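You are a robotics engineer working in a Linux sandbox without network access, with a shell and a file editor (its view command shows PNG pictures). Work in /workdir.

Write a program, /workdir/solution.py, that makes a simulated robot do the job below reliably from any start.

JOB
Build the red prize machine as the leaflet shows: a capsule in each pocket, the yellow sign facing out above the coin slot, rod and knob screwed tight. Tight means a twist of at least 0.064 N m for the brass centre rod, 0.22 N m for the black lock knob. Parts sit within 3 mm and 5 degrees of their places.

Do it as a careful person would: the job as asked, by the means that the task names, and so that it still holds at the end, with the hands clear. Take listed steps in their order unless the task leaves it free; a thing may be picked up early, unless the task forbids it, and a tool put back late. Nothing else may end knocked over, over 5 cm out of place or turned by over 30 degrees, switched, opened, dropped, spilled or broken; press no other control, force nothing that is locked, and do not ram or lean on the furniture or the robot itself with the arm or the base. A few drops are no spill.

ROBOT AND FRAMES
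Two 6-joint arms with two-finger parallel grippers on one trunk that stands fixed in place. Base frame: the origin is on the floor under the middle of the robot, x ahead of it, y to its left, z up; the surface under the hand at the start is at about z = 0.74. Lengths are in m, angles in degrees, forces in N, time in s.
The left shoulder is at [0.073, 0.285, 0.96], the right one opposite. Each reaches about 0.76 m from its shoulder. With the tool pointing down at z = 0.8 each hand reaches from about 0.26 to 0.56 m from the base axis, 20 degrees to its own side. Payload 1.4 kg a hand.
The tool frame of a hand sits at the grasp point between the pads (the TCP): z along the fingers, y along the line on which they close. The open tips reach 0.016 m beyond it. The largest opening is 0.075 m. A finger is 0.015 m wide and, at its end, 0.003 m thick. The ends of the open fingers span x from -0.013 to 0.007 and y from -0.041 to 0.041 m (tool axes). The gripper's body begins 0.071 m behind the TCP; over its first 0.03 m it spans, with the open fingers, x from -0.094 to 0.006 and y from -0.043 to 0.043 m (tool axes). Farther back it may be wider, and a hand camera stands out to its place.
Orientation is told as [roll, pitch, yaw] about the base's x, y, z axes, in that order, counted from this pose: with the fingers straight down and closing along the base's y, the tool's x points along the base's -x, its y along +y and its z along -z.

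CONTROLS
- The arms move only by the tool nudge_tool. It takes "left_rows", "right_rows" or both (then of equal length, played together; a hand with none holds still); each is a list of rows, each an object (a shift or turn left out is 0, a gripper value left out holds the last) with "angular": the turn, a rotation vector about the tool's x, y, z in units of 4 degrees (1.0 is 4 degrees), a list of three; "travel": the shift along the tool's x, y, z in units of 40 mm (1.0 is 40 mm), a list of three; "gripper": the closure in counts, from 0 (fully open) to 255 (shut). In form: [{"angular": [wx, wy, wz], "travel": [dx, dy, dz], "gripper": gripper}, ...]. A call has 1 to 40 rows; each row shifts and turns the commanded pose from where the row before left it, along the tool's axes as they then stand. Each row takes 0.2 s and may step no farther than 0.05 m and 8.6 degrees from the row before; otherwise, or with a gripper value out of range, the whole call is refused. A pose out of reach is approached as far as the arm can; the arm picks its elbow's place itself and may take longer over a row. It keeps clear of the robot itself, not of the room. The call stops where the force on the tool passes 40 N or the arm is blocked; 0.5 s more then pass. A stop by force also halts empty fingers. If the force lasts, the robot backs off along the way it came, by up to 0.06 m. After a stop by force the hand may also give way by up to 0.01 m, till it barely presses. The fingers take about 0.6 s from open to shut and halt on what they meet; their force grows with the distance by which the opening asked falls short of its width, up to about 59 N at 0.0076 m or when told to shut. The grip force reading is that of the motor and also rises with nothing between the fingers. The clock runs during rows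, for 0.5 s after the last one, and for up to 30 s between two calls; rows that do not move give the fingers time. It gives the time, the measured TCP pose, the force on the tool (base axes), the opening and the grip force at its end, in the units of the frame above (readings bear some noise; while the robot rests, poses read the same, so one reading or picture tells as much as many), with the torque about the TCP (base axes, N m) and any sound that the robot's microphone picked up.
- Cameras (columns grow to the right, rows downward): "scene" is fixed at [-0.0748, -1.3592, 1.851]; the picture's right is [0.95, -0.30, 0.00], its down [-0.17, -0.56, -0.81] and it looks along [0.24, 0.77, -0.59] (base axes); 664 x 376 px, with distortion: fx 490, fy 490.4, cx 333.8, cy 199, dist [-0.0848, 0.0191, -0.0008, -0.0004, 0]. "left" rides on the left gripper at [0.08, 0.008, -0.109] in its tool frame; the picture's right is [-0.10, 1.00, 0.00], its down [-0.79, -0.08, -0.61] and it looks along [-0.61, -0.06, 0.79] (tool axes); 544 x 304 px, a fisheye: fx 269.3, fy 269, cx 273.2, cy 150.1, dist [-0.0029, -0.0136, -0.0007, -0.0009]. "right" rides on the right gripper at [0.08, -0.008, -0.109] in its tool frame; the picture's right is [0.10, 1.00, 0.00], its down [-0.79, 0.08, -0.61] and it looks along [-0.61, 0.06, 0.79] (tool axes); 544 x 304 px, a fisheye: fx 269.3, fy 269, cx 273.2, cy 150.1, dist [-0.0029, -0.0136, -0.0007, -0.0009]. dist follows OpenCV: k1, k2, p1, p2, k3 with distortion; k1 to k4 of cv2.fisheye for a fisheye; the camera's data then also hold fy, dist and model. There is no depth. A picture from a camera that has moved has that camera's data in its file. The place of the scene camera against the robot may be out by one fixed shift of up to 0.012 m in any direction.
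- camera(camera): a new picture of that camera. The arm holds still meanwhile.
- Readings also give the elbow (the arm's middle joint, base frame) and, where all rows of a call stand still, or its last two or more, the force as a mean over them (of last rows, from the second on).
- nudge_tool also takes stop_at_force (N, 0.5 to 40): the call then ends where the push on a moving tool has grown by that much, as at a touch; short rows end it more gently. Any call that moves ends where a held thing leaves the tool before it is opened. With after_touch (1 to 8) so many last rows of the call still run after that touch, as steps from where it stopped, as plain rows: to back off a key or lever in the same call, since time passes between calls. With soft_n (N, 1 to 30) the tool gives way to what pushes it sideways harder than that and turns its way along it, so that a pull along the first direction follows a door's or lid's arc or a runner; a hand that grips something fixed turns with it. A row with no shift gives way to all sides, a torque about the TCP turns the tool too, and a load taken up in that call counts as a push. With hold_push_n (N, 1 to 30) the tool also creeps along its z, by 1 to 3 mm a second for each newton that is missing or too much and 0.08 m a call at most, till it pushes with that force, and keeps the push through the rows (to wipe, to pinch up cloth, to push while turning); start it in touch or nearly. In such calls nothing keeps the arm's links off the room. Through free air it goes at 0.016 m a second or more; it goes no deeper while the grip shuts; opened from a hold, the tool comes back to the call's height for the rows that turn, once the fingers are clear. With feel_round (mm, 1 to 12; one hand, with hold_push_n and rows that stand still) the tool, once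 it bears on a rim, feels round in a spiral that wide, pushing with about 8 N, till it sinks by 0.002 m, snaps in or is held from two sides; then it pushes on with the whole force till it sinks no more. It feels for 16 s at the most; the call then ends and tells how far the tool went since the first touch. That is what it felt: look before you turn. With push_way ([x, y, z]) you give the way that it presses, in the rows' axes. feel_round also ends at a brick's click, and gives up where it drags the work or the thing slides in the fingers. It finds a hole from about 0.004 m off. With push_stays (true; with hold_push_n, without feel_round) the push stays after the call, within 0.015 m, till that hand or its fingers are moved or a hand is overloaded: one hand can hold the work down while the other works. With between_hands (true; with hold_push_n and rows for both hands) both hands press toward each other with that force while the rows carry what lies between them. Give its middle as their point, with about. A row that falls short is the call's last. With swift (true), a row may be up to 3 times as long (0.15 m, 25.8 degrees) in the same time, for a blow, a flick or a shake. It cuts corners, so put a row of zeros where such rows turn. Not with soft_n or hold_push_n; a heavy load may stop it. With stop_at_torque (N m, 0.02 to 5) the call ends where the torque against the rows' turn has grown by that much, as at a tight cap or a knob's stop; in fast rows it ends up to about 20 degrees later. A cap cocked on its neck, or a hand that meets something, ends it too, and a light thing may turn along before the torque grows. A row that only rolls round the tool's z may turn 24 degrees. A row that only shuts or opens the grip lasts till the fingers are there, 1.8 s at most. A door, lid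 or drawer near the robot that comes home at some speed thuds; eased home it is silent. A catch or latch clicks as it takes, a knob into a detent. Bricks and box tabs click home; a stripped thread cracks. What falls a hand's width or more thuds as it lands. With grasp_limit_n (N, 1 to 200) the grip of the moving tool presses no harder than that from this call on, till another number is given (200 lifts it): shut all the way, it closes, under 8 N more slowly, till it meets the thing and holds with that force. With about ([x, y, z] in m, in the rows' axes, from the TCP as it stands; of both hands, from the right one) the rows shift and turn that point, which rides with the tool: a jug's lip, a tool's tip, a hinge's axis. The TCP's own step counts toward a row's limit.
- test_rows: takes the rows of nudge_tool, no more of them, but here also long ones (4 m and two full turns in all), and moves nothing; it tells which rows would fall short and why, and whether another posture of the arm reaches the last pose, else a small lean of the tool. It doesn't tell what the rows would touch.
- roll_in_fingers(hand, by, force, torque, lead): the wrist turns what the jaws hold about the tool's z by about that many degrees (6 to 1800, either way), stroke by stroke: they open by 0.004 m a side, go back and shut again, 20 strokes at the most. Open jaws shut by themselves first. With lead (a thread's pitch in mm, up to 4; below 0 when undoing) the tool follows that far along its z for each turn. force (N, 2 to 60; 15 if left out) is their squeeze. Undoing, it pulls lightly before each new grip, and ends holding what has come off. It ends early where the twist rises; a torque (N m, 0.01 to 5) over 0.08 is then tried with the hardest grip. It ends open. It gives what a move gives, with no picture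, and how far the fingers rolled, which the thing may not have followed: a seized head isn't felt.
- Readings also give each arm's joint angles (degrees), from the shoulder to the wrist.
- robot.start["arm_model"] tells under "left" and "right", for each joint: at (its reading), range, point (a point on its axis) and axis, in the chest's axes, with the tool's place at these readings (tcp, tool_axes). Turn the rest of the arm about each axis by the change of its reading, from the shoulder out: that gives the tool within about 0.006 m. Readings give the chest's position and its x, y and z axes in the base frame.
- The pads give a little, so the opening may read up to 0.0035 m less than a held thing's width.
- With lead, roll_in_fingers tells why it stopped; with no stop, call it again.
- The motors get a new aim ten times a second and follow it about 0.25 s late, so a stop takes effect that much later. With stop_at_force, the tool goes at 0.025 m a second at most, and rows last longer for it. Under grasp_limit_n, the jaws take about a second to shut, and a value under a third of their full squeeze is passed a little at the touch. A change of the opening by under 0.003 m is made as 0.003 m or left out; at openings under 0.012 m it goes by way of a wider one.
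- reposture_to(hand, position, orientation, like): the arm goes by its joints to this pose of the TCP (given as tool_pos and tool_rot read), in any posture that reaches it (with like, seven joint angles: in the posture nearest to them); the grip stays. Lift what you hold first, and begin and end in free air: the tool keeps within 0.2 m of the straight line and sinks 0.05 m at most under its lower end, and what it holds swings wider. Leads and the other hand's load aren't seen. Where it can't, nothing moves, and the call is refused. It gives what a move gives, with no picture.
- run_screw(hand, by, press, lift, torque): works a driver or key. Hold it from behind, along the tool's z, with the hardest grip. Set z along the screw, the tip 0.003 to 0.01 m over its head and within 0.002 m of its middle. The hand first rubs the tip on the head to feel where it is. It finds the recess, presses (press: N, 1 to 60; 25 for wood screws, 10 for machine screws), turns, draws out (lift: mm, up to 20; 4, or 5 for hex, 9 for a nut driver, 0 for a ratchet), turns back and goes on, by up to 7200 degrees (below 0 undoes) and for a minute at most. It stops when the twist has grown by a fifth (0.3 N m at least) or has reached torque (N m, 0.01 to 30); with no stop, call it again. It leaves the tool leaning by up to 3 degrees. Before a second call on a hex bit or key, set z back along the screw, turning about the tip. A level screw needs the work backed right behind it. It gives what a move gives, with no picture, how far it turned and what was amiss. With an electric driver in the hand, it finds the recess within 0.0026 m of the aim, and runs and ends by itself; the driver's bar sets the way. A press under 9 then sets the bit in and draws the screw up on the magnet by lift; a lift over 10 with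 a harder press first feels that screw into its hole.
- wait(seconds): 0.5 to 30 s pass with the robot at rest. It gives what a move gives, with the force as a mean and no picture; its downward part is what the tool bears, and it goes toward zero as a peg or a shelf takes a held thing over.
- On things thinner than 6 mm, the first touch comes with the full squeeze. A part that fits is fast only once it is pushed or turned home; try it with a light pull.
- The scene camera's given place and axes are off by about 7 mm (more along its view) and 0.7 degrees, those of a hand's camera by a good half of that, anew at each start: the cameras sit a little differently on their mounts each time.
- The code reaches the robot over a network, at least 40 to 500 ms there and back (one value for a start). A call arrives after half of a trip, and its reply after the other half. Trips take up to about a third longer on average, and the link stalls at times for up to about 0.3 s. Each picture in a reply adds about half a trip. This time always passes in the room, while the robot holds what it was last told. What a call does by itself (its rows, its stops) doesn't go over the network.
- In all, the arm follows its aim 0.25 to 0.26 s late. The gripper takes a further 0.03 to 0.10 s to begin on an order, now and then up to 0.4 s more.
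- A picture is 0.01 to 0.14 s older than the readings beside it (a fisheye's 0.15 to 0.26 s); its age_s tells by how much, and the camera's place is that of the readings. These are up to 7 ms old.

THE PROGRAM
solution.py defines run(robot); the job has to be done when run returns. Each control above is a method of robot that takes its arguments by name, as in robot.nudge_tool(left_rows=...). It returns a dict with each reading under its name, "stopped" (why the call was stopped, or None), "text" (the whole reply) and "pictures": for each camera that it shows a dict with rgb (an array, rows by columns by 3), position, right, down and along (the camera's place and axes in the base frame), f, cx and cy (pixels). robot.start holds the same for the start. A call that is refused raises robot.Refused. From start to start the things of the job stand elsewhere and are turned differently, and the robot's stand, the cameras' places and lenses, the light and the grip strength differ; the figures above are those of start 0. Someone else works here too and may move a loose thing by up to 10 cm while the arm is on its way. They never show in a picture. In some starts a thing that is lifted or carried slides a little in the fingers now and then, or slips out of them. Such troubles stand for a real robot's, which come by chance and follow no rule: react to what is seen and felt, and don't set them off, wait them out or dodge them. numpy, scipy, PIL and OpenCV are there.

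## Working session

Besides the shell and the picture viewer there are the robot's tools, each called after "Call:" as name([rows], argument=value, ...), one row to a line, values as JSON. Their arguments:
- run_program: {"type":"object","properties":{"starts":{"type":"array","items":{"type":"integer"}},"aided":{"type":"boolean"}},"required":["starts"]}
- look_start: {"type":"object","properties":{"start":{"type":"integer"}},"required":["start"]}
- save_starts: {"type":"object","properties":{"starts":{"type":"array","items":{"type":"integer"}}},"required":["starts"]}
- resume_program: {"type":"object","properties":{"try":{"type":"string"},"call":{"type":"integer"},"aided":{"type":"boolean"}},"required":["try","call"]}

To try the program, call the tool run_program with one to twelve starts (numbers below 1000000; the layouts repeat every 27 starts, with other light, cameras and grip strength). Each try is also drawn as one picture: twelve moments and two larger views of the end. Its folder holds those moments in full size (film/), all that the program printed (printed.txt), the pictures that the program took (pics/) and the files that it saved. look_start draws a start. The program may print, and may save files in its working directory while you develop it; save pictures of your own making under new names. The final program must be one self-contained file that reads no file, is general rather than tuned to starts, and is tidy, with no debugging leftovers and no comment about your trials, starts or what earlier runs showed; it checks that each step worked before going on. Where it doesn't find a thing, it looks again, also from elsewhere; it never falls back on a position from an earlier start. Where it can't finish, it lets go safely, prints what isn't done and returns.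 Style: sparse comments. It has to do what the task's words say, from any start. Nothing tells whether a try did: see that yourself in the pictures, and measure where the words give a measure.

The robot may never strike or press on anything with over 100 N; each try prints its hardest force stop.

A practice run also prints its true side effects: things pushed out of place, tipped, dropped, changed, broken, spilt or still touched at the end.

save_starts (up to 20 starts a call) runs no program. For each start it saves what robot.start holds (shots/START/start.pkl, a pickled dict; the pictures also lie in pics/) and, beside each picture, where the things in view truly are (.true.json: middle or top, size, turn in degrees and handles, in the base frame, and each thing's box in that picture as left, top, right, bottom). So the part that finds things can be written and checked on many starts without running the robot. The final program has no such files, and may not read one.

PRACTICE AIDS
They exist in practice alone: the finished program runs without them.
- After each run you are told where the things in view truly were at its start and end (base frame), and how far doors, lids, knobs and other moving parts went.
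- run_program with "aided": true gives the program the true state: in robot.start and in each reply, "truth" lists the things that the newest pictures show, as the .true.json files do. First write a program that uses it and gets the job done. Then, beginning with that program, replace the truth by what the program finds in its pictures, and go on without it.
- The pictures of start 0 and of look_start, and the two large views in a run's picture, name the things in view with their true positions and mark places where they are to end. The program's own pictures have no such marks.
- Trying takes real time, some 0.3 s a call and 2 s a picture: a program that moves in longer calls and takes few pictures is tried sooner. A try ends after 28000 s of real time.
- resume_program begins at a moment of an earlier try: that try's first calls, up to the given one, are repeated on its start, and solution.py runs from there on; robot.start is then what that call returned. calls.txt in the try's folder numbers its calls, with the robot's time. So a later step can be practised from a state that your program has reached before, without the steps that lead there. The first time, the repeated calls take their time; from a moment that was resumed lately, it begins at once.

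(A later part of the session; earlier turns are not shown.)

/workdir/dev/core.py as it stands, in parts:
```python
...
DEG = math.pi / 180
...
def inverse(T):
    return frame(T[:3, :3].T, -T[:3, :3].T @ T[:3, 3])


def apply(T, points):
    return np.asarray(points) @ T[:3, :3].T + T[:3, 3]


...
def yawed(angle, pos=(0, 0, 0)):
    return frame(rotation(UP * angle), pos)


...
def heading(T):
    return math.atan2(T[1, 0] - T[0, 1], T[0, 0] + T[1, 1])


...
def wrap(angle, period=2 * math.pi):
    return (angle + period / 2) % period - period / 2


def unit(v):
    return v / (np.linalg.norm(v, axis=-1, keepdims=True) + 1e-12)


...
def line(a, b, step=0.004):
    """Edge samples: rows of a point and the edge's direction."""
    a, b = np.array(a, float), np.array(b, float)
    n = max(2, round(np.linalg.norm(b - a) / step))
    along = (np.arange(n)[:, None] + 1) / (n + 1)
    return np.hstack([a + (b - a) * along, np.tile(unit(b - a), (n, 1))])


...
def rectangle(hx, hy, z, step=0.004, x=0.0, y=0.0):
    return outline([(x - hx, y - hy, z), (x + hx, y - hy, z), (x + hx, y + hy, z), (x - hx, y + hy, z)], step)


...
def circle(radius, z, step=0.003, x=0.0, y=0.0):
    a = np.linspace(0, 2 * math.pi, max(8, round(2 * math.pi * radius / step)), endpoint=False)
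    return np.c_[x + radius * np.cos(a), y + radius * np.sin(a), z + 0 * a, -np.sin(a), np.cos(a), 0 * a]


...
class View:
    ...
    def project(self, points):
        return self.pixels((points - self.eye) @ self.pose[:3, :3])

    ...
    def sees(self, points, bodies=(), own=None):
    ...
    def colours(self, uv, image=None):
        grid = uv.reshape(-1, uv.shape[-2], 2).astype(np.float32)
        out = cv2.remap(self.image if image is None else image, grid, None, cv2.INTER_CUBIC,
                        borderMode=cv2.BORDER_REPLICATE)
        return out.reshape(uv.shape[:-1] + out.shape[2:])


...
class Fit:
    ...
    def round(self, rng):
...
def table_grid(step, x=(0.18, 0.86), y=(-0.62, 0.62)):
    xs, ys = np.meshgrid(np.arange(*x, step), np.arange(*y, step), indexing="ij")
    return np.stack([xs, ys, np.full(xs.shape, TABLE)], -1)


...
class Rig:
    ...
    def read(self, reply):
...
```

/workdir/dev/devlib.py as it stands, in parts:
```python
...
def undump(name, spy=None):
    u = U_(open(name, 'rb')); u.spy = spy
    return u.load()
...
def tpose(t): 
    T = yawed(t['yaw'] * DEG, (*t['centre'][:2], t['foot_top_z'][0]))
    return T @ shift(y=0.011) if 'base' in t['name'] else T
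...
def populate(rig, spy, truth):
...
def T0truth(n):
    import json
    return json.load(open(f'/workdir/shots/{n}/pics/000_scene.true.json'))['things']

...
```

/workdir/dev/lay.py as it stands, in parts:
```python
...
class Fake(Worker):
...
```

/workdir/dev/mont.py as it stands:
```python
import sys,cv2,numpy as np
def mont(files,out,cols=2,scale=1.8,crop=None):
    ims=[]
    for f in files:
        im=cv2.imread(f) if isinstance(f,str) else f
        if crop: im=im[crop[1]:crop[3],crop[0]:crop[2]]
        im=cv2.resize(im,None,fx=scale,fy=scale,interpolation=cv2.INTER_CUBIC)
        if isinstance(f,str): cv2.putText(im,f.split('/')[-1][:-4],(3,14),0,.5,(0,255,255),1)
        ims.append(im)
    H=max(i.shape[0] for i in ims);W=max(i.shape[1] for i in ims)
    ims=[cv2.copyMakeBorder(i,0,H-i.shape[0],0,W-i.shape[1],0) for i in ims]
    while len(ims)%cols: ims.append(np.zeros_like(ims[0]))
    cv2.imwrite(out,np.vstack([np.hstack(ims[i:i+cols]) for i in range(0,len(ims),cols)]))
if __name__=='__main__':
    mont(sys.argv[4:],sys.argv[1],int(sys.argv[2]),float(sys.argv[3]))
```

Call:
run_program(starts=[29,35,37,38,40,42,44,49,53], aided=true)

```text
start 29: the program ran to its end; ended at 115 s after 50 calls; force stops 0; side effects: none; picture: runs/025_start29/film.png
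truly, at the start (base frame, m): prize machine base middle [0.442, -0.053, 0.791], turned 57.0 degrees; pocket wheel middle [0.571, 0.172, 0.758], turned -122.0 degrees; yellow capsule middle [0.429, 0.267, 0.76], turned -90.0 degrees; yellow capsule middle [0.429, 0.22, 0.76], turned -90.0 degrees; yellow capsule middle [0.429, 0.173, 0.76], turned -90.0 degrees; yellow capsule middle [0.429, 0.126, 0.76], turned -90.0 degrees; corner post middle [0.421, -0.246, 0.807], turned -76.0 degrees; corner post middle [0.43, -0.281, 0.807], turned -76.0 degrees; corner post middle [0.439, -0.316, 0.807], turned -76.0 degrees; corner post middle [0.448, -0.351, 0.807], turned -76.0 degrees; sign pane middle [0.611, -0.263, 0.795], turned -69.0 degrees; plain pane middle [0.645, -0.251, 0.795], turned -69.0 degrees; plain pane middle [0.678, -0.238, 0.795], turned -69.0 degrees; plain pane middle [0.712, -0.225, 0.795], turned -69.0 degrees; prize machine lid middle [0.61, 0.367, 0.754], turned 116.0 degrees; brass centre rod middle [0.457, -0.386, 0.811], turned -76.0 degrees
truly, at the end (base frame, m): prize machine base middle [0.442, -0.053, 0.791], turned 57.0 degrees; pocket wheel middle [0.571, 0.172, 0.758], turned -122.0 degrees; yellow capsule middle [0.429, 0.267, 0.76], turned -90.0 degrees; yellow capsule middle [0.429, 0.22, 0.76], turned -90.0 degrees; yellow capsule middle [0.429, 0.173, 0.76], turned -90.0 degrees; yellow capsule middle [0.429, 0.126, 0.76], turned -90.0 degrees; corner post middle [0.421, -0.246, 0.807], turned -76.0 degrees; corner post middle [0.43, -0.281, 0.807], turned -76.0 degrees; corner post middle [0.439, -0.316, 0.807], turned -76.0 degrees; corner post middle [0.448, -0.351, 0.807], turned -76.0 degrees; sign pane middle [0.611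, -0.263, 0.795], turned -69.0 degrees; plain pane middle [0.645, -0.251, 0.795], turned -69.0 degrees; plain pane middle [0.678, -0.238, 0.795], turned -69.0 degrees; plain pane middle [0.712, -0.225, 0.795], turned -69.0 degrees; prize machine lid middle [0.61, 0.367, 0.754], turned 116.0 degrees; brass centre rod middle [0.457, -0.386, 0.811], turned -76.0 degrees
16 22
[ck survey call 50 t=115 cpu=9]

start 35: the program ran to its end; ended at 138 s after 58 calls; force stops 0; side effects: none; picture: runs/025_start35/film.png
truly, at the start (base frame, m): prize machine base middle [0.605, 0.077, 0.791], turned 83.0 degrees; pocket wheel middle [0.436, 0.127, 0.758], turned -81.0 degrees; yellow capsule middle [0.448, 0.38, 0.76], turned -85.0 degrees; yellow capsule middle [0.452, 0.333, 0.76], turned -85.0 degrees; yellow capsule middle [0.456, 0.286, 0.76], turned -85.0 degrees; yellow capsule middle [0.461, 0.239, 0.76], turned -85.0 degrees; corner post middle [0.433, -0.144, 0.807], turned -88.0 degrees; corner post middle [0.434, -0.18, 0.807], turned -88.0 degrees; corner post middle [0.436, -0.216, 0.807], turned -88.0 degrees; corner post middle [0.437, -0.252, 0.807], turned -88.0 degrees; sign pane middle [0.645, -0.154, 0.795], turned -58.0 degrees; plain pane middle [0.675, -0.135, 0.795], turned -58.0 degrees; plain pane middle [0.706, -0.116, 0.795], turned -58.0 degrees; plain pane middle [0.737, -0.098, 0.795], turned -58.0 degrees; prize machine lid middle [0.619, 0.289, 0.754], turned -108.0 degrees; brass centre rod middle [0.438, -0.288, 0.811], turned -88.0 degrees
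truly, at the end (base frame, m): prize machine base middle [0.605, 0.077, 0.791], turned 83.0 degrees; pocket wheel middle [0.436, 0.127, 0.758], turned -81.0 degrees; yellow capsule middle [0.448, 0.38, 0.76], turned -85.0 degrees; yellow capsule middle [0.452, 0.333, 0.76], turned -85.0 degrees; yellow capsule middle [0.456, 0.286, 0.76], turned -85.0 degrees; yellow capsule middle [0.461, 0.239, 0.76], turned -85.0 degrees; corner post middle [0.433, -0.144, 0.807], turned -88.0 degrees; corner post middle [0.434, -0.18, 0.807], turned -88.0 degrees; corner post middle [0.436, -0.216, 0.807], turned -88.0 degrees; corner post middle [0.437, -0.252, 0.807], turned -88.0 degrees; sign pane middle [0.645, -0.154, 0.795], turned -58.0 degrees; plain pane middle [0.675, -0.135, 0.795], turned -58.0 degrees; plain pane middle [0.706, -0.116, 0.795], turned -58.0 degrees; plain pane middle [0.737, -0.098, 0.795], turned -58.0 degrees; prize machine lid middle [0.619, 0.289, 0.754], turned -108.0 degrees; brass centre rod middle [0.438, -0.288, 0.811], turned -88.0 degrees
16 22
[ck survey call 58 t=137 cpu=11]

start 37: the program ran to its end; ended at 138 s after 50 calls; force stops 0; side effects: none; picture: runs/025_start37/film.png
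truly, at the start (base frame, m): prize machine base middle [0.607, 0.015, 0.791], turned -171.0 degrees; pocket wheel middle [0.343, 0.174, 0.758], turned -81.0 degrees; yellow capsule middle [0.446, 0.194, 0.76], turned -89.0 degrees; yellow capsule middle [0.447, 0.147, 0.76], turned -89.0 degrees; yellow capsule middle [0.447, 0.1, 0.76], turned -89.0 degrees; yellow capsule middle [0.448, 0.053, 0.76], turned -89.0 degrees; corner post middle [0.396, -0.17, 0.807], turned -100.0 degrees; corner post middle [0.39, -0.205, 0.807], turned -100.0 degrees; corner post middle [0.384, -0.241, 0.807], turned -100.0 degrees; corner post middle [0.378, -0.276, 0.807], turned -100.0 degrees; sign pane middle [0.608, -0.161, 0.795], turned -107.0 degrees; plain pane middle [0.643, -0.172, 0.795], turned -107.0 degrees; plain pane middle [0.677, -0.183, 0.795], turned -107.0 degrees; plain pane middle [0.711, -0.193, 0.795], turned -107.0 degrees; prize machine lid middle [0.6, 0.307, 0.754], turned 176.0 degrees; brass centre rod middle [0.372, -0.312, 0.811], turned -100.0 degrees
truly, at the end (base frame, m): prize machine base middle [0.607, 0.015, 0.791], turned -171.0 degrees; pocket wheel middle [0.343, 0.174, 0.758], turned -81.0 degrees; yellow capsule middle [0.446, 0.194, 0.76], turned -89.0 degrees; yellow capsule middle [0.447, 0.147, 0.76], turned -89.0 degrees; yellow capsule middle [0.447, 0.1, 0.76], turned -89.0 degrees; yellow capsule middle [0.448, 0.053, 0.76], turned -89.0 degrees; corner post middle [0.396, -0.17, 0.807], turned -100.0 degrees; corner post middle [0.39, -0.205, 0.807], turned -100.0 degrees; corner post middle [0.384, -0.241, 0.807], turned -100.0 degrees; corner post middle [0.378, -0.276, 0.807], turned -100.0 degrees; sign pane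 middle [0.608, -0.161, 0.795], turned -107.0 degrees; plain pane middle [0.643, -0.172, 0.795], turned -107.0 degrees; plain pane middle [0.677, -0.183, 0.795], turned -107.0 degrees; plain pane middle [0.711, -0.193, 0.795], turned -107.0 degrees; prize machine lid middle [0.6, 0.307, 0.754], turned 176.0 degrees; brass centre rod middle [0.372, -0.312, 0.811], turned -100.0 degrees
16 22
[ck survey call 50 t=137 cpu=9]

start 38: the program ran to its end; ended at 108 s after 49 calls; force stops 0; side effects: none; picture: runs/025_start38/film.png
truly, at the start (base frame, m): prize machine base middle [0.633, -0.095, 0.791], turned 179.0 degrees; pocket wheel middle [0.431, -0.067, 0.758], turned -107.0 degrees; yellow capsule middle [0.452, 0.246, 0.76], turned -92.0 degrees; yellow capsule middle [0.45, 0.199, 0.76], turned -92.0 degrees; yellow capsule middle [0.448, 0.152, 0.76], turned -92.0 degrees; yellow capsule middle [0.447, 0.105, 0.76], turned -92.0 degrees; corner post middle [0.344, -0.202, 0.807], turned -64.0 degrees; corner post middle [0.36, -0.234, 0.807], turned -64.0 degrees; corner post middle [0.376, -0.267, 0.807], turned -64.0 degrees; corner post middle [0.392, -0.299, 0.807], turned -64.0 degrees; sign pane middle [0.596, -0.287, 0.795], turned -94.0 degrees; plain pane middle [0.632, -0.289, 0.795], turned -94.0 degrees; plain pane middle [0.667, -0.292, 0.795], turned -94.0 degrees; plain pane middle [0.703, -0.294, 0.795], turned -94.0 degrees; prize machine lid middle [0.602, 0.11, 0.754], turned 151.0 degrees; brass centre rod middle [0.407, -0.331, 0.811], turned -64.0 degrees
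truly, at the end (base frame, m): prize machine base middle [0.633, -0.095, 0.791], turned 179.0 degrees; pocket wheel middle [0.431, -0.067, 0.758], turned -107.0 degrees; yellow capsule middle [0.452, 0.246, 0.76], turned -92.0 degrees; yellow capsule middle [0.45, 0.199, 0.76], turned -92.0 degrees; yellow capsule middle [0.448, 0.152, 0.76], turned -92.0 degrees; yellow capsule middle [0.447, 0.105, 0.76], turned -92.0 degrees; corner post middle [0.344, -0.202, 0.807], turned -64.0 degrees; corner post middle [0.36, -0.234, 0.807], turned -64.0 degrees; corner post middle [0.376, -0.267, 0.807], turned -64.0 degrees; corner post middle [0.392, -0.299, 0.807], turned -64.0 degrees; sign pane middle [0.596, -0.287, 0.795], turned -94.0 degrees; plain pane middle [0.632, -0.289, 0.795], turned -94.0 degrees; plain pane middle [0.667, -0.292, 0.795], turned -94.0 degrees; plain pane middle [0.703, -0.294, 0.795], turned -94.0 degrees; prize machine lid middle [0.602, 0.11, 0.754], turned 151.0 degrees; brass centre rod middle [0.407, -0.331, 0.811], turned -64.0 degrees
16 22
[ck survey call 49 t=108 cpu=9]

start 40: the program ran to its end; ended at 106 s after 51 calls; force stops 0; side effects: none; picture: runs/025_start40/film.png
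truly, at the start (base frame, m): prize machine base middle [0.564, -0.097, 0.791], turned 86.0 degrees; pocket wheel middle [0.588, 0.111, 0.758], turned 147.0 degrees; yellow capsule middle [0.389, 0.192, 0.76], turned -61.0 degrees; yellow capsule middle [0.412, 0.151, 0.76], turned -61.0 degrees; yellow capsule middle [0.434, 0.11, 0.76], turned -61.0 degrees; yellow capsule middle [0.457, 0.069, 0.76], turned -61.0 degrees; corner post middle [0.46, -0.234, 0.807], turned -90.0 degrees; corner post middle [0.46, -0.27, 0.807], turned -90.0 degrees; corner post middle [0.46, -0.306, 0.807], turned -90.0 degrees; corner post middle [0.46, -0.342, 0.807], turned -90.0 degrees; sign pane middle [0.649, -0.301, 0.795], turned -70.0 degrees; plain pane middle [0.683, -0.289, 0.795], turned -70.0 degrees; plain pane middle [0.717, -0.277, 0.795], turned -70.0 degrees; plain pane middle [0.751, -0.265, 0.795], turned -70.0 degrees; prize machine lid middle [0.494, 0.402, 0.754], turned 87.0 degrees; brass centre rod middle [0.459, -0.378, 0.811], turned -90.0 degrees
truly, at the end (base frame, m): prize machine base middle [0.564, -0.097, 0.791], turned 86.0 degrees; pocket wheel middle [0.588, 0.111, 0.758], turned 147.0 degrees; yellow capsule middle [0.389, 0.192, 0.76], turned -61.0 degrees; yellow capsule middle [0.412, 0.151, 0.76], turned -61.0 degrees; yellow capsule middle [0.434, 0.11, 0.76], turned -61.0 degrees; yellow capsule middle [0.457, 0.069, 0.76], turned -61.0 degrees; corner post middle [0.46, -0.234, 0.807], turned -90.0 degrees; corner post middle [0.46, -0.27, 0.807], turned -90.0 degrees; corner post middle [0.46, -0.306, 0.807], turned -90.0 degrees; corner post middle [0.46, -0.342, 0.807], turned -90.0 degrees; sign pane middle [0.649, -0.301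, 0.795], turned -70.0 degrees; plain pane middle [0.683, -0.289, 0.795], turned -70.0 degrees; plain pane middle [0.717, -0.277, 0.795], turned -70.0 degrees; plain pane middle [0.751, -0.265, 0.795], turned -70.0 degrees; prize machine lid middle [0.494, 0.402, 0.754], turned 87.0 degrees; brass centre rod middle [0.459, -0.378, 0.811], turned -90.0 degrees
16 22
[ck survey call 51 t=106 cpu=9]

start 42: the program ran to its end; ended at 127 s after 50 calls; force stops 0; side effects: none; picture: runs/025_start42/film.png
truly, at the start (base frame, m): prize machine base middle [0.482, 0.081, 0.791], turned 172.0 degrees; pocket wheel middle [0.584, 0.27, 0.758], turned -168.0 degrees; yellow capsule middle [0.435, 0.399, 0.76], turned -95.0 degrees; yellow capsule middle [0.431, 0.352, 0.76], turned -95.0 degrees; yellow capsule middle [0.427, 0.305, 0.76], turned -95.0 degrees; yellow capsule middle [0.423, 0.258, 0.76], turned -95.0 degrees; corner post middle [0.442, -0.082, 0.807], turned -124.0 degrees; corner post middle [0.422, -0.111, 0.807], turned -124.0 degrees; corner post middle [0.401, -0.141, 0.807], turned -124.0 degrees; corner post middle [0.381, -0.171, 0.807], turned -124.0 degrees; sign pane middle [0.574, -0.165, 0.795], turned -78.0 degrees; plain pane middle [0.609, -0.158, 0.795], turned -78.0 degrees; plain pane middle [0.644, -0.15, 0.795], turned -78.0 degrees; plain pane middle [0.68, -0.142, 0.795], turned -78.0 degrees; prize machine lid middle [0.58, 0.445, 0.754], turned 177.0 degrees; brass centre rod middle [0.361, -0.2, 0.811], turned -124.0 degrees
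truly, at the end (base frame, m): prize machine base middle [0.482, 0.081, 0.791], turned 172.0 degrees; pocket wheel middle [0.584, 0.27, 0.758], turned -168.0 degrees; yellow capsule middle [0.435, 0.399, 0.76], turned -95.0 degrees; yellow capsule middle [0.431, 0.352, 0.76], turned -95.0 degrees; yellow capsule middle [0.427, 0.305, 0.76], turned -95.0 degrees; yellow capsule middle [0.423, 0.258, 0.76], turned -95.0 degrees; corner post middle [0.442, -0.082, 0.807], turned -124.0 degrees; corner post middle [0.422, -0.111, 0.807], turned -124.0 degrees; corner post middle [0.401, -0.141, 0.807], turned -124.0 degrees; corner post middle [0.381, -0.171, 0.807], turned -124.0 degrees; sign pane middle [0.574, -0.165, 0.795], turned -78.0 degrees; plain pane middle [0.609, -0.158, 0.795], turned -78.0 degrees; plain pane middle [0.644, -0.15, 0.795], turned -78.0 degrees; plain pane middle [0.68, -0.142, 0.795], turned -78.0 degrees; prize machine lid middle [0.58, 0.445, 0.754], turned 177.0 degrees; brass centre rod middle [0.361, -0.2, 0.811], turned -124.0 degrees
16 22
[ck survey call 50 t=127 cpu=9]

start 44: the program ran to its end; ended at 153 s after 54 calls; force stops 0; side effects: none; picture: runs/025_start44/film.png
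truly, at the start (base frame, m): prize machine base middle [0.441, -0.103, 0.791], turned 166.0 degrees; pocket wheel middle [0.539, 0.078, 0.758], turned -32.0 degrees; yellow capsule middle [0.397, 0.206, 0.76], turned -81.0 degrees; yellow capsule middle [0.404, 0.16, 0.76], turned -81.0 degrees; yellow capsule middle [0.411, 0.113, 0.76], turned -81.0 degrees; yellow capsule middle [0.418, 0.067, 0.76], turned -81.0 degrees; corner post middle [0.408, -0.304, 0.807], turned -78.0 degrees; corner post middle [0.416, -0.339, 0.807], turned -78.0 degrees; corner post middle [0.423, -0.374, 0.807], turned -78.0 degrees; corner post middle [0.431, -0.41, 0.807], turned -78.0 degrees; sign pane middle [0.602, -0.276, 0.795], turned -93.0 degrees; plain pane middle [0.638, -0.278, 0.795], turned -93.0 degrees; plain pane middle [0.674, -0.281, 0.795], turned -93.0 degrees; plain pane middle [0.709, -0.283, 0.795], turned -93.0 degrees; prize machine lid middle [0.597, 0.284, 0.754], turned -107.0 degrees; brass centre rod middle [0.438, -0.445, 0.811], turned -78.0 degrees
truly, at the end (base frame, m): prize machine base middle [0.441, -0.103, 0.791], turned 166.0 degrees; pocket wheel middle [0.539, 0.078, 0.758], turned -32.0 degrees; yellow capsule middle [0.397, 0.206, 0.76], turned -81.0 degrees; yellow capsule middle [0.404, 0.16, 0.76], turned -81.0 degrees; yellow capsule middle [0.411, 0.113, 0.76], turned -81.0 degrees; yellow capsule middle [0.418, 0.067, 0.76], turned -81.0 degrees; corner post middle [0.408, -0.304, 0.807], turned -78.0 degrees; corner post middle [0.416, -0.339, 0.807], turned -78.0 degrees; corner post middle [0.423, -0.374, 0.807], turned -78.0 degrees; corner post middle [0.431, -0.41, 0.807], turned -78.0 degrees; sign pane middle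 [0.602, -0.276, 0.795], turned -93.0 degrees; plain pane middle [0.638, -0.278, 0.795], turned -93.0 degrees; plain pane middle [0.674, -0.281, 0.795], turned -93.0 degrees; plain pane middle [0.709, -0.283, 0.795], turned -93.0 degrees; prize machine lid middle [0.597, 0.284, 0.754], turned -107.0 degrees; brass centre rod middle [0.438, -0.445, 0.811], turned -78.0 degrees
16 22
[ck survey call 54 t=152 cpu=10]

start 49: the program ran to its end; ended at 112 s after 50 calls; force stops 0; side effects: none; picture: runs/025_start49/film.png
truly, at the start (base frame, m): prize machine base middle [0.574, -0.063, 0.791], turned 97.0 degrees; pocket wheel middle [0.537, 0.142, 0.758], turned -73.0 degrees; yellow capsule middle [0.384, 0.12, 0.76], turned -118.0 degrees; yellow capsule middle [0.362, 0.078, 0.76], turned -118.0 degrees; yellow capsule middle [0.34, 0.037, 0.76], turned -118.0 degrees; yellow capsule middle [0.317, -0.004, 0.76], turned -118.0 degrees; corner post middle [0.288, -0.189, 0.807], turned -62.0 degrees; corner post middle [0.305, -0.221, 0.807], turned -62.0 degrees; corner post middle [0.322, -0.253, 0.807], turned -62.0 degrees; corner post middle [0.339, -0.284, 0.807], turned -62.0 degrees; sign pane middle [0.591, -0.223, 0.795], turned -126.0 degrees; plain pane middle [0.62, -0.245, 0.795], turned -126.0 degrees; plain pane middle [0.649, -0.266, 0.795], turned -126.0 degrees; plain pane middle [0.678, -0.287, 0.795], turned -126.0 degrees; prize machine lid middle [0.505, 0.368, 0.754], turned 170.0 degrees; brass centre rod middle [0.356, -0.316, 0.811], turned -62.0 degrees
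truly, at the end (base frame, m): prize machine base middle [0.574, -0.063, 0.791], turned 97.0 degrees; pocket wheel middle [0.537, 0.142, 0.758], turned -73.0 degrees; yellow capsule middle [0.384, 0.12, 0.76], turned -118.0 degrees; yellow capsule middle [0.362, 0.078, 0.76], turned -118.0 degrees; yellow capsule middle [0.34, 0.037, 0.76], turned -118.0 degrees; yellow capsule middle [0.317, -0.004, 0.76], turned -118.0 degrees; corner post middle [0.288, -0.189, 0.807], turned -62.0 degrees; corner post middle [0.305, -0.221, 0.807], turned -62.0 degrees; corner post middle [0.322, -0.253, 0.807], turned -62.0 degrees; corner post middle [0.339, -0.284, 0.807], turned -62.0 degrees; sign pane middle [0.591, -0.223, 0.795], turned -126.0 degrees; plain pane middle [0.62, -0.245, 0.795], turned -126.0 degrees; plain pane middle [0.649, -0.266, 0.795], turned -126.0 degrees; plain pane middle [0.678, -0.287, 0.795], turned -126.0 degrees; prize machine lid middle [0.505, 0.368, 0.754], turned 170.0 degrees; brass centre rod middle [0.356, -0.316, 0.811], turned -62.0 degrees
16 22
[ck survey call 50 t=112 cpu=9]

start 53: the program ran to its end; ended at 114 s after 51 calls; force stops 0; side effects: none; picture: runs/025_start53/film.png
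truly, at the start (base frame, m): prize machine base middle [0.591, 0.08, 0.791], turned 173.0 degrees; pocket wheel middle [0.419, -0.113, 0.758], turned 154.0 degrees; yellow capsule middle [0.334, 0.197, 0.76], turned -81.0 degrees; yellow capsule middle [0.342, 0.15, 0.76], turned -81.0 degrees; yellow capsule middle [0.349, 0.104, 0.76], turned -81.0 degrees; yellow capsule middle [0.356, 0.057, 0.76], turned -81.0 degrees; corner post middle [0.455, -0.252, 0.807], turned -106.0 degrees; corner post middle [0.445, -0.286, 0.807], turned -106.0 degrees; corner post middle [0.436, -0.321, 0.807], turned -106.0 degrees; corner post middle [0.426, -0.356, 0.807], turned -106.0 degrees; sign pane middle [0.544, -0.317, 0.795], turned -78.0 degrees; plain pane middle [0.579, -0.309, 0.795], turned -78.0 degrees; plain pane middle [0.614, -0.302, 0.795], turned -78.0 degrees; plain pane middle [0.649, -0.295, 0.795], turned -78.0 degrees; prize machine lid middle [0.588, 0.278, 0.754], turned -105.0 degrees; brass centre rod middle [0.416, -0.39, 0.811], turned -106.0 degrees
truly, at the end (base frame, m): prize machine base middle [0.591, 0.08, 0.791], turned 173.0 degrees; pocket wheel middle [0.419, -0.113, 0.758], turned 154.0 degrees; yellow capsule middle [0.334, 0.197, 0.76], turned -81.0 degrees; yellow capsule middle [0.342, 0.15, 0.76], turned -81.0 degrees; yellow capsule middle [0.349, 0.104, 0.76], turned -81.0 degrees; yellow capsule middle [0.356, 0.057, 0.76], turned -81.0 degrees; corner post middle [0.455, -0.252, 0.807], turned -106.0 degrees; corner post middle [0.445, -0.286, 0.807], turned -106.0 degrees; corner post middle [0.436, -0.321, 0.807], turned -106.0 degrees; corner post middle [0.426, -0.356, 0.807], turned -106.0 degrees; sign pane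 middle [0.544, -0.317, 0.795], turned -78.0 degrees; plain pane middle [0.579, -0.309, 0.795], turned -78.0 degrees; plain pane middle [0.614, -0.302, 0.795], turned -78.0 degrees; plain pane middle [0.649, -0.295, 0.795], turned -78.0 degrees; prize machine lid middle [0.588, 0.278, 0.754], turned -105.0 degrees; brass centre rod middle [0.416, -0.39, 0.811], turned -106.0 degrees
16 22
[ck survey call 51 t=114 cpu=9]
```

```bash
cd /workdir && export OPENBLAS_NUM_THREADS=1 && cat > dev/sv.py <<'E'
exec(open('/workdir/dev/lay.py').read().split("if __name__")[0])
import glob
SETS={int(p.split('start')[1].split('/')[0]):p for p in sorted(glob.glob('/workdir/runs/02[45]_start*/ck_survey.pkl'))}
def load(n):
    _,r=undump(SETS[n]); return r
def truth_of(r,n):
    bodies=list(r.room.bodies); T=T0truth(n%27); B=tpose([t for t in T if 'base' in t['name']][0])
    k=round(wrap(heading(B)-heading(r.base.pose))/(math.pi/2)); keep=r.base.pose
    r.base.pose=keep@yawed(k*math.pi/2); populate(r,None,T); r.truebase=r.base.pose; r.base.pose=keep; r.room.bodies=bodies
    return r.P
E
cat > dev/g1.py <<'E'
exec(open('/workdir/dev/sv.py').read())
for n in SETS:
    r=load(n); P=truth_of(r,n); out={}
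    pts=dict(lid=apply(P['lid'][0].pose,circle(.05,.01,.02)[:,:3]),wheel=apply(P['wheel'][0].pose,circle(.047,.014,.02)[:,:3]),
      pocket=apply(P['wheel'][0].pose,[(.03,0,.014),(0,.03,.014),(-.03,0,.014),(0,-.03,.014)]),
      caps=np.array([apply(c.pose,(0,0,.022)) for c in P['capsule']]),tray=apply(P['tray'][0].pose,[(x,0,.005) for x in(-.047,0,.047)]),
      wood=apply(P['prack'][0].pose,rectangle(.088,.023,.035,.02)[:,:3]),gwood=apply(P['grack'][0].pose,rectangle(.06,.065,.022,.02)[:,:3]),
      blue=np.vstack([apply(c.pose,line((-.045,0,.098),(.045,0,.098),.02)[:,:3]) for c in P['plain']]),
      sign=apply(P['sign'][0].pose,rectangle(.03,.0,.08,.02)[:,:3][:4]),rod=apply(P['rod'][0].pose,line((0,0,.06),(0,0,.12),.01)[:,:3]),post=apply(P['post'][0].pose,line((0,0,.06),(0,0,.12),.01)[:,:3]))
    cells=table_grid(.02,(.38,.68),(-.45,.45)).reshape(-1,3); greys=[]
    for v in r.seen:
        ok=v.sees(cells); c=v.colours(v.project(cells[ok])[None])[0]; c=c[np.ptp(c,axis=1)<.25*c.max(1)]; g=np.median(c,0); greys.append(g)
        for k,p in pts.items():
            s=v.sees(p,r.room.bodies)&(unit(v.eye-p)[:,2]>.5)
            if s.any(): out.setdefault(k,[]).append(v.colours(v.project(p[s])[None])[0]/g)
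    print(n,np.round(np.percentile(greys,[0,100],axis=0)).astype(int).tolist(),' '.join(k+':'+','.join('%.2f'%a for a in np.median(np.vstack(c),0)) for k,c in out.items()))
E
python3 dev/g1.py
```

```text
12 [[105, 109, 108], [169, 174, 168]] wheel:1.56,1.52,1.46 pocket:0.33,0.34,0.32 wood:1.12,0.87,0.55 gwood:0.90,0.73,0.51 blue:0.14,0.44,0.55 sign:0.85,0.62,0.02 rod:0.76,0.54,0.05 post:0.92,0.82,0.74 lid:1.47,0.63,0.57 caps:1.52,1.18,0.66 tray:0.96,0.80,0.54
21 [[132, 127, 120], [189, 184, 180]] wheel:1.41,1.38,1.34 pocket:0.42,0.42,0.38 caps:1.44,1.17,0.67 tray:0.95,0.84,0.57 wood:1.04,0.82,0.55 post:0.68,0.62,0.49 rod:0.77,0.56,0.04 gwood:1.10,0.91,0.66 blue:0.29,0.55,0.66 lid:1.35,0.49,0.43 sign:0.77,0.57,0.03
5 [[135, 135, 130], [198, 198, 195]] wheel:1.53,1.51,1.46 pocket:0.47,0.48,0.47 wood:1.05,0.84,0.56 gwood:1.13,0.94,0.70 post:0.80,0.75,0.68 lid:1.33,0.46,0.41 blue:0.16,0.35,0.47 sign:0.78,0.57,0.03 rod:0.76,0.54,0.16 tray:0.97,0.81,0.60 caps:1.47,1.22,0.70
29 [[139, 136, 123], [215, 214, 204]] wheel:1.22,1.22,1.19 blue:0.35,0.62,0.80 pocket:0.37,0.35,0.27 lid:1.30,0.43,0.34 caps:1.25,1.02,0.57 tray:1.31,1.25,1.20 wood:1.00,0.81,0.53 gwood:1.05,0.85,0.60 post:0.65,0.61,0.56 sign:0.71,0.56,0.07 rod:0.70,0.46,0.02
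35 [[112, 115, 110], [157, 165, 165]] wheel:1.47,1.43,1.39 pocket:0.41,0.42,0.41 gwood:1.14,0.93,0.70 wood:1.09,0.88,0.59 blue:0.23,0.51,0.68 rod:0.70,0.50,0.12 post:0.71,0.69,0.67 lid:1.48,0.56,0.52 caps:1.49,1.22,0.72 tray:1.32,1.14,0.83 sign:0.92,0.68,0.02
37 [[123, 129, 131], [169, 177, 180]] caps:1.41,1.16,0.67 wood:0.91,0.74,0.54 gwood:0.90,0.77,0.60 blue:0.21,0.48,0.65 sign:0.80,0.59,0.03 post:0.70,0.69,0.66 tray:1.18,1.01,0.93 wheel:1.32,1.29,1.25 pocket:0.46,0.47,0.45 lid:1.35,0.48,0.45 rod:0.67,0.50,0.13
38 [[142, 139, 126], [202, 197, 180]] wheel:1.34,1.32,1.29 pocket:0.51,0.50,0.46 wood:1.03,0.80,0.53 gwood:0.98,0.81,0.61 blue:0.09,0.32,0.43 lid:1.33,0.52,0.47 sign:0.76,0.57,0.03 rod:0.74,0.50,0.06 post:0.73,0.66,0.59 caps:1.37,1.12,0.67 tray:1.27,1.14,0.93
40 [[129, 130, 125], [178, 183, 176]] wood:1.05,0.84,0.58 gwood:1.11,0.92,0.67 blue:0.22,0.48,0.64 wheel:1.35,1.31,1.29 pocket:0.38,0.35,0.30 caps:1.41,1.16,0.69 tray:1.30,1.22,0.99 post:0.72,0.67,0.63 lid:1.28,0.57,0.53 sign:0.78,0.60,0.06 rod:0.70,0.46,0.01
42 [[163, 157, 151], [195, 188, 182]] wheel:1.28,1.28,1.25 pocket:0.42,0.40,0.33 wood:1.05,0.85,0.59 gwood:1.08,0.91,0.70 rod:0.72,0.51,0.04 post:0.68,0.61,0.55 lid:1.35,0.53,0.49 caps:1.33,1.11,0.72 tray:1.08,0.91,0.49 sign:0.73,0.54,0.02 blue:0.27,0.43,0.54
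44 [[135, 137, 132], [189, 189, 188]] wheel:1.34,1.32,1.29 pocket:0.36,0.36,0.32 lid:1.33,0.53,0.49 caps:1.43,1.15,0.63 tray:1.41,1.32,1.15 wood:0.93,0.74,0.52 gwood:1.02,0.84,0.62 blue:0.43,0.72,0.89 sign:0.87,0.65,0.04 post:0.65,0.61,0.60 rod:0.62,0.49,0.27
49 [[165, 165, 156], [193, 194, 184]] caps:1.41,1.19,0.77 wood:1.09,0.86,0.57 gwood:1.13,0.93,0.71 blue:0.22,0.52,0.70 sign:1.00,0.72,0.03 post:0.67,0.63,0.56 tray:0.83,0.79,0.70 wheel:1.35,1.34,1.30 pocket:0.48,0.48,0.47 rod:0.69,0.52,0.07 lid:1.35,0.61,0.59
53 [[139, 129, 114], [220, 204, 193]] lid:1.35,0.54,0.50 wheel:1.39,1.37,1.35 pocket:0.48,0.48,0.45 wood:0.94,0.80,0.58 post:0.82,0.81,0.75 gwood:1.04,0.85,0.61 sign:0.70,0.56,0.14 caps:1.43,1.16,0.67 tray:0.75,0.70,0.46 blue:0.39,0.69,0.88 rod:0.67,0.46,0.12
```

```bash
cd /workdir && export OPENBLAS_NUM_THREADS=1 && python3 - <<'E'
import json,numpy as np
exec(open('/workdir/dev/lay.py').read().split("if __name__")[0])
# rack-relative places of the parts
for n in (0,3,7,11,20):
    T=T0truth(n); f=Fake(n); P=f.P
    print(n,[ (apply(inverse(P['prack'][0].pose),b.pos)*1e3).round(1).tolist() for b in P['post']+P['rod']],[(apply(inverse(P['grack'][0].pose),b.pos)*1e3).round(1).tolist() for b in P['sign']+P['plain']],[(apply(inverse(P['tray'][0].pose),b.pos)*1e3).round(1).tolist() for b in P['capsule']],[t['tilt'] for t in T if 'pane' in t['name']])
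print([ (round(heading(Fake(n).P['prack'][0].pose)/DEG),round(heading(Fake(n).P['grack'][0].pose)/DEG)) for n in range(27)])
E
python3 dev/mont.py /tmp/a.png 2 1.7 $(ls runs/025_start42/pics/0[45]*_right.png | tail -3) $(ls runs/025_start42/pics/0[34]*_left.png | tail -1)
```

```text
0 [[-72.0, 0.0, 5.0], [-36.0, 0.0, 5.0], [0.0, 0.0, 5.0], [36.0, 0.0, 5.0], [72.0, 0.0, 5.0]] [[0.3, -53.3, 5.0], [-0.1, -18.5, 5.0], [-0.1, 17.8, 5.0], [-0.1, 54.0, 5.0]] [[-70.5, -0.4, 4.0], [-23.5, -0.1, 4.0], [23.5, 0.1, 4.0], [70.5, 0.4, 4.0]] [3, 3, 3, 3]
3 [[-72.0, -0.5, 5.0], [-36.0, -0.3, 5.0], [0.0, 0.0, 5.0], [36.0, 0.3, 5.0], [72.0, 0.5, 5.0]] [[0.0, -53.7, 5.0], [-0.1, -18.4, 5.0], [0.1, 18.4, 5.0], [-0.0, 53.7, 5.0]] [[-70.3, 0.1, 4.0], [-23.4, 0.0, 4.0], [23.4, -0.0, 4.0], [70.3, -0.1, 4.0]] [3, 3, 3, 3]
7 [[-72.0, 0.3, 5.0], [-36.0, -0.0, 5.0], [0.0, -0.4, 5.0], [36.0, 0.2, 5.0], [72.0, -0.1, 5.0]] [[-0.5, -54.1, 5.0], [0.1, -17.9, 5.0], [-0.1, 17.9, 5.0], [0.5, 54.1, 5.0]] [[-70.7, -1.0, 4.0], [-23.3, 0.3, 4.0], [23.6, 0.3, 4.0], [70.4, 0.3, 4.0]] [3, 3, 3, 3]
11 [[-72.0, -0.3, 5.0], [-36.2, 0.1, 5.0], [0.4, 0.0, 5.0], [36.2, 0.4, 5.0], [71.6, -0.2, 5.0]] [[0.2, -53.6, 5.0], [-0.3, -17.6, 5.0], [0.3, 17.6, 5.0], [-0.2, 53.6, 5.0]] [[-70.6, 0.3, 4.0], [-23.5, -0.1, 4.0], [23.5, -0.4, 4.0], [70.5, 0.2, 4.0]] [3, 3, 3, 3]
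20 [[-72.2, -0.1, 5.0], [-35.8, -0.2, 5.0], [-0.4, 0.1, 5.0], [36.0, 0.1, 5.0], [72.4, 0.0, 5.0]] [[0.0, -54.2, 5.0], [0.6, -18.3, 5.0], [-0.1, 18.4, 5.0], [-0.5, 54.1, 5.0]] [[-70.3, -0.5, 4.0], [-23.8, -0.2, 4.0], [23.8, 0.2, 4.0], [70.3, 0.5, 4.0]] [3, 3, 3, 3]
[(-90, -118), (-94, -117), (-76, -69), (-92, -119), (-65, -94), (-98, -82), (-56, -116), (-91, -117), (-88, -58), (-87, -117), (-100, -107), (-64, -94), (-99, -85), (-90, -70), (-73, -76), (-124, -78), (-117, -73), (-78, -93), (-89, -118), (-74, -109), (-69, -102), (-55, -76), (-62, -126), (-85, -77), (-107, -69), (-97, -104), (-106, -78)]ls: cannot access 'runs/025_start42/pics/0[45]*_right.png': No such file or directory
```

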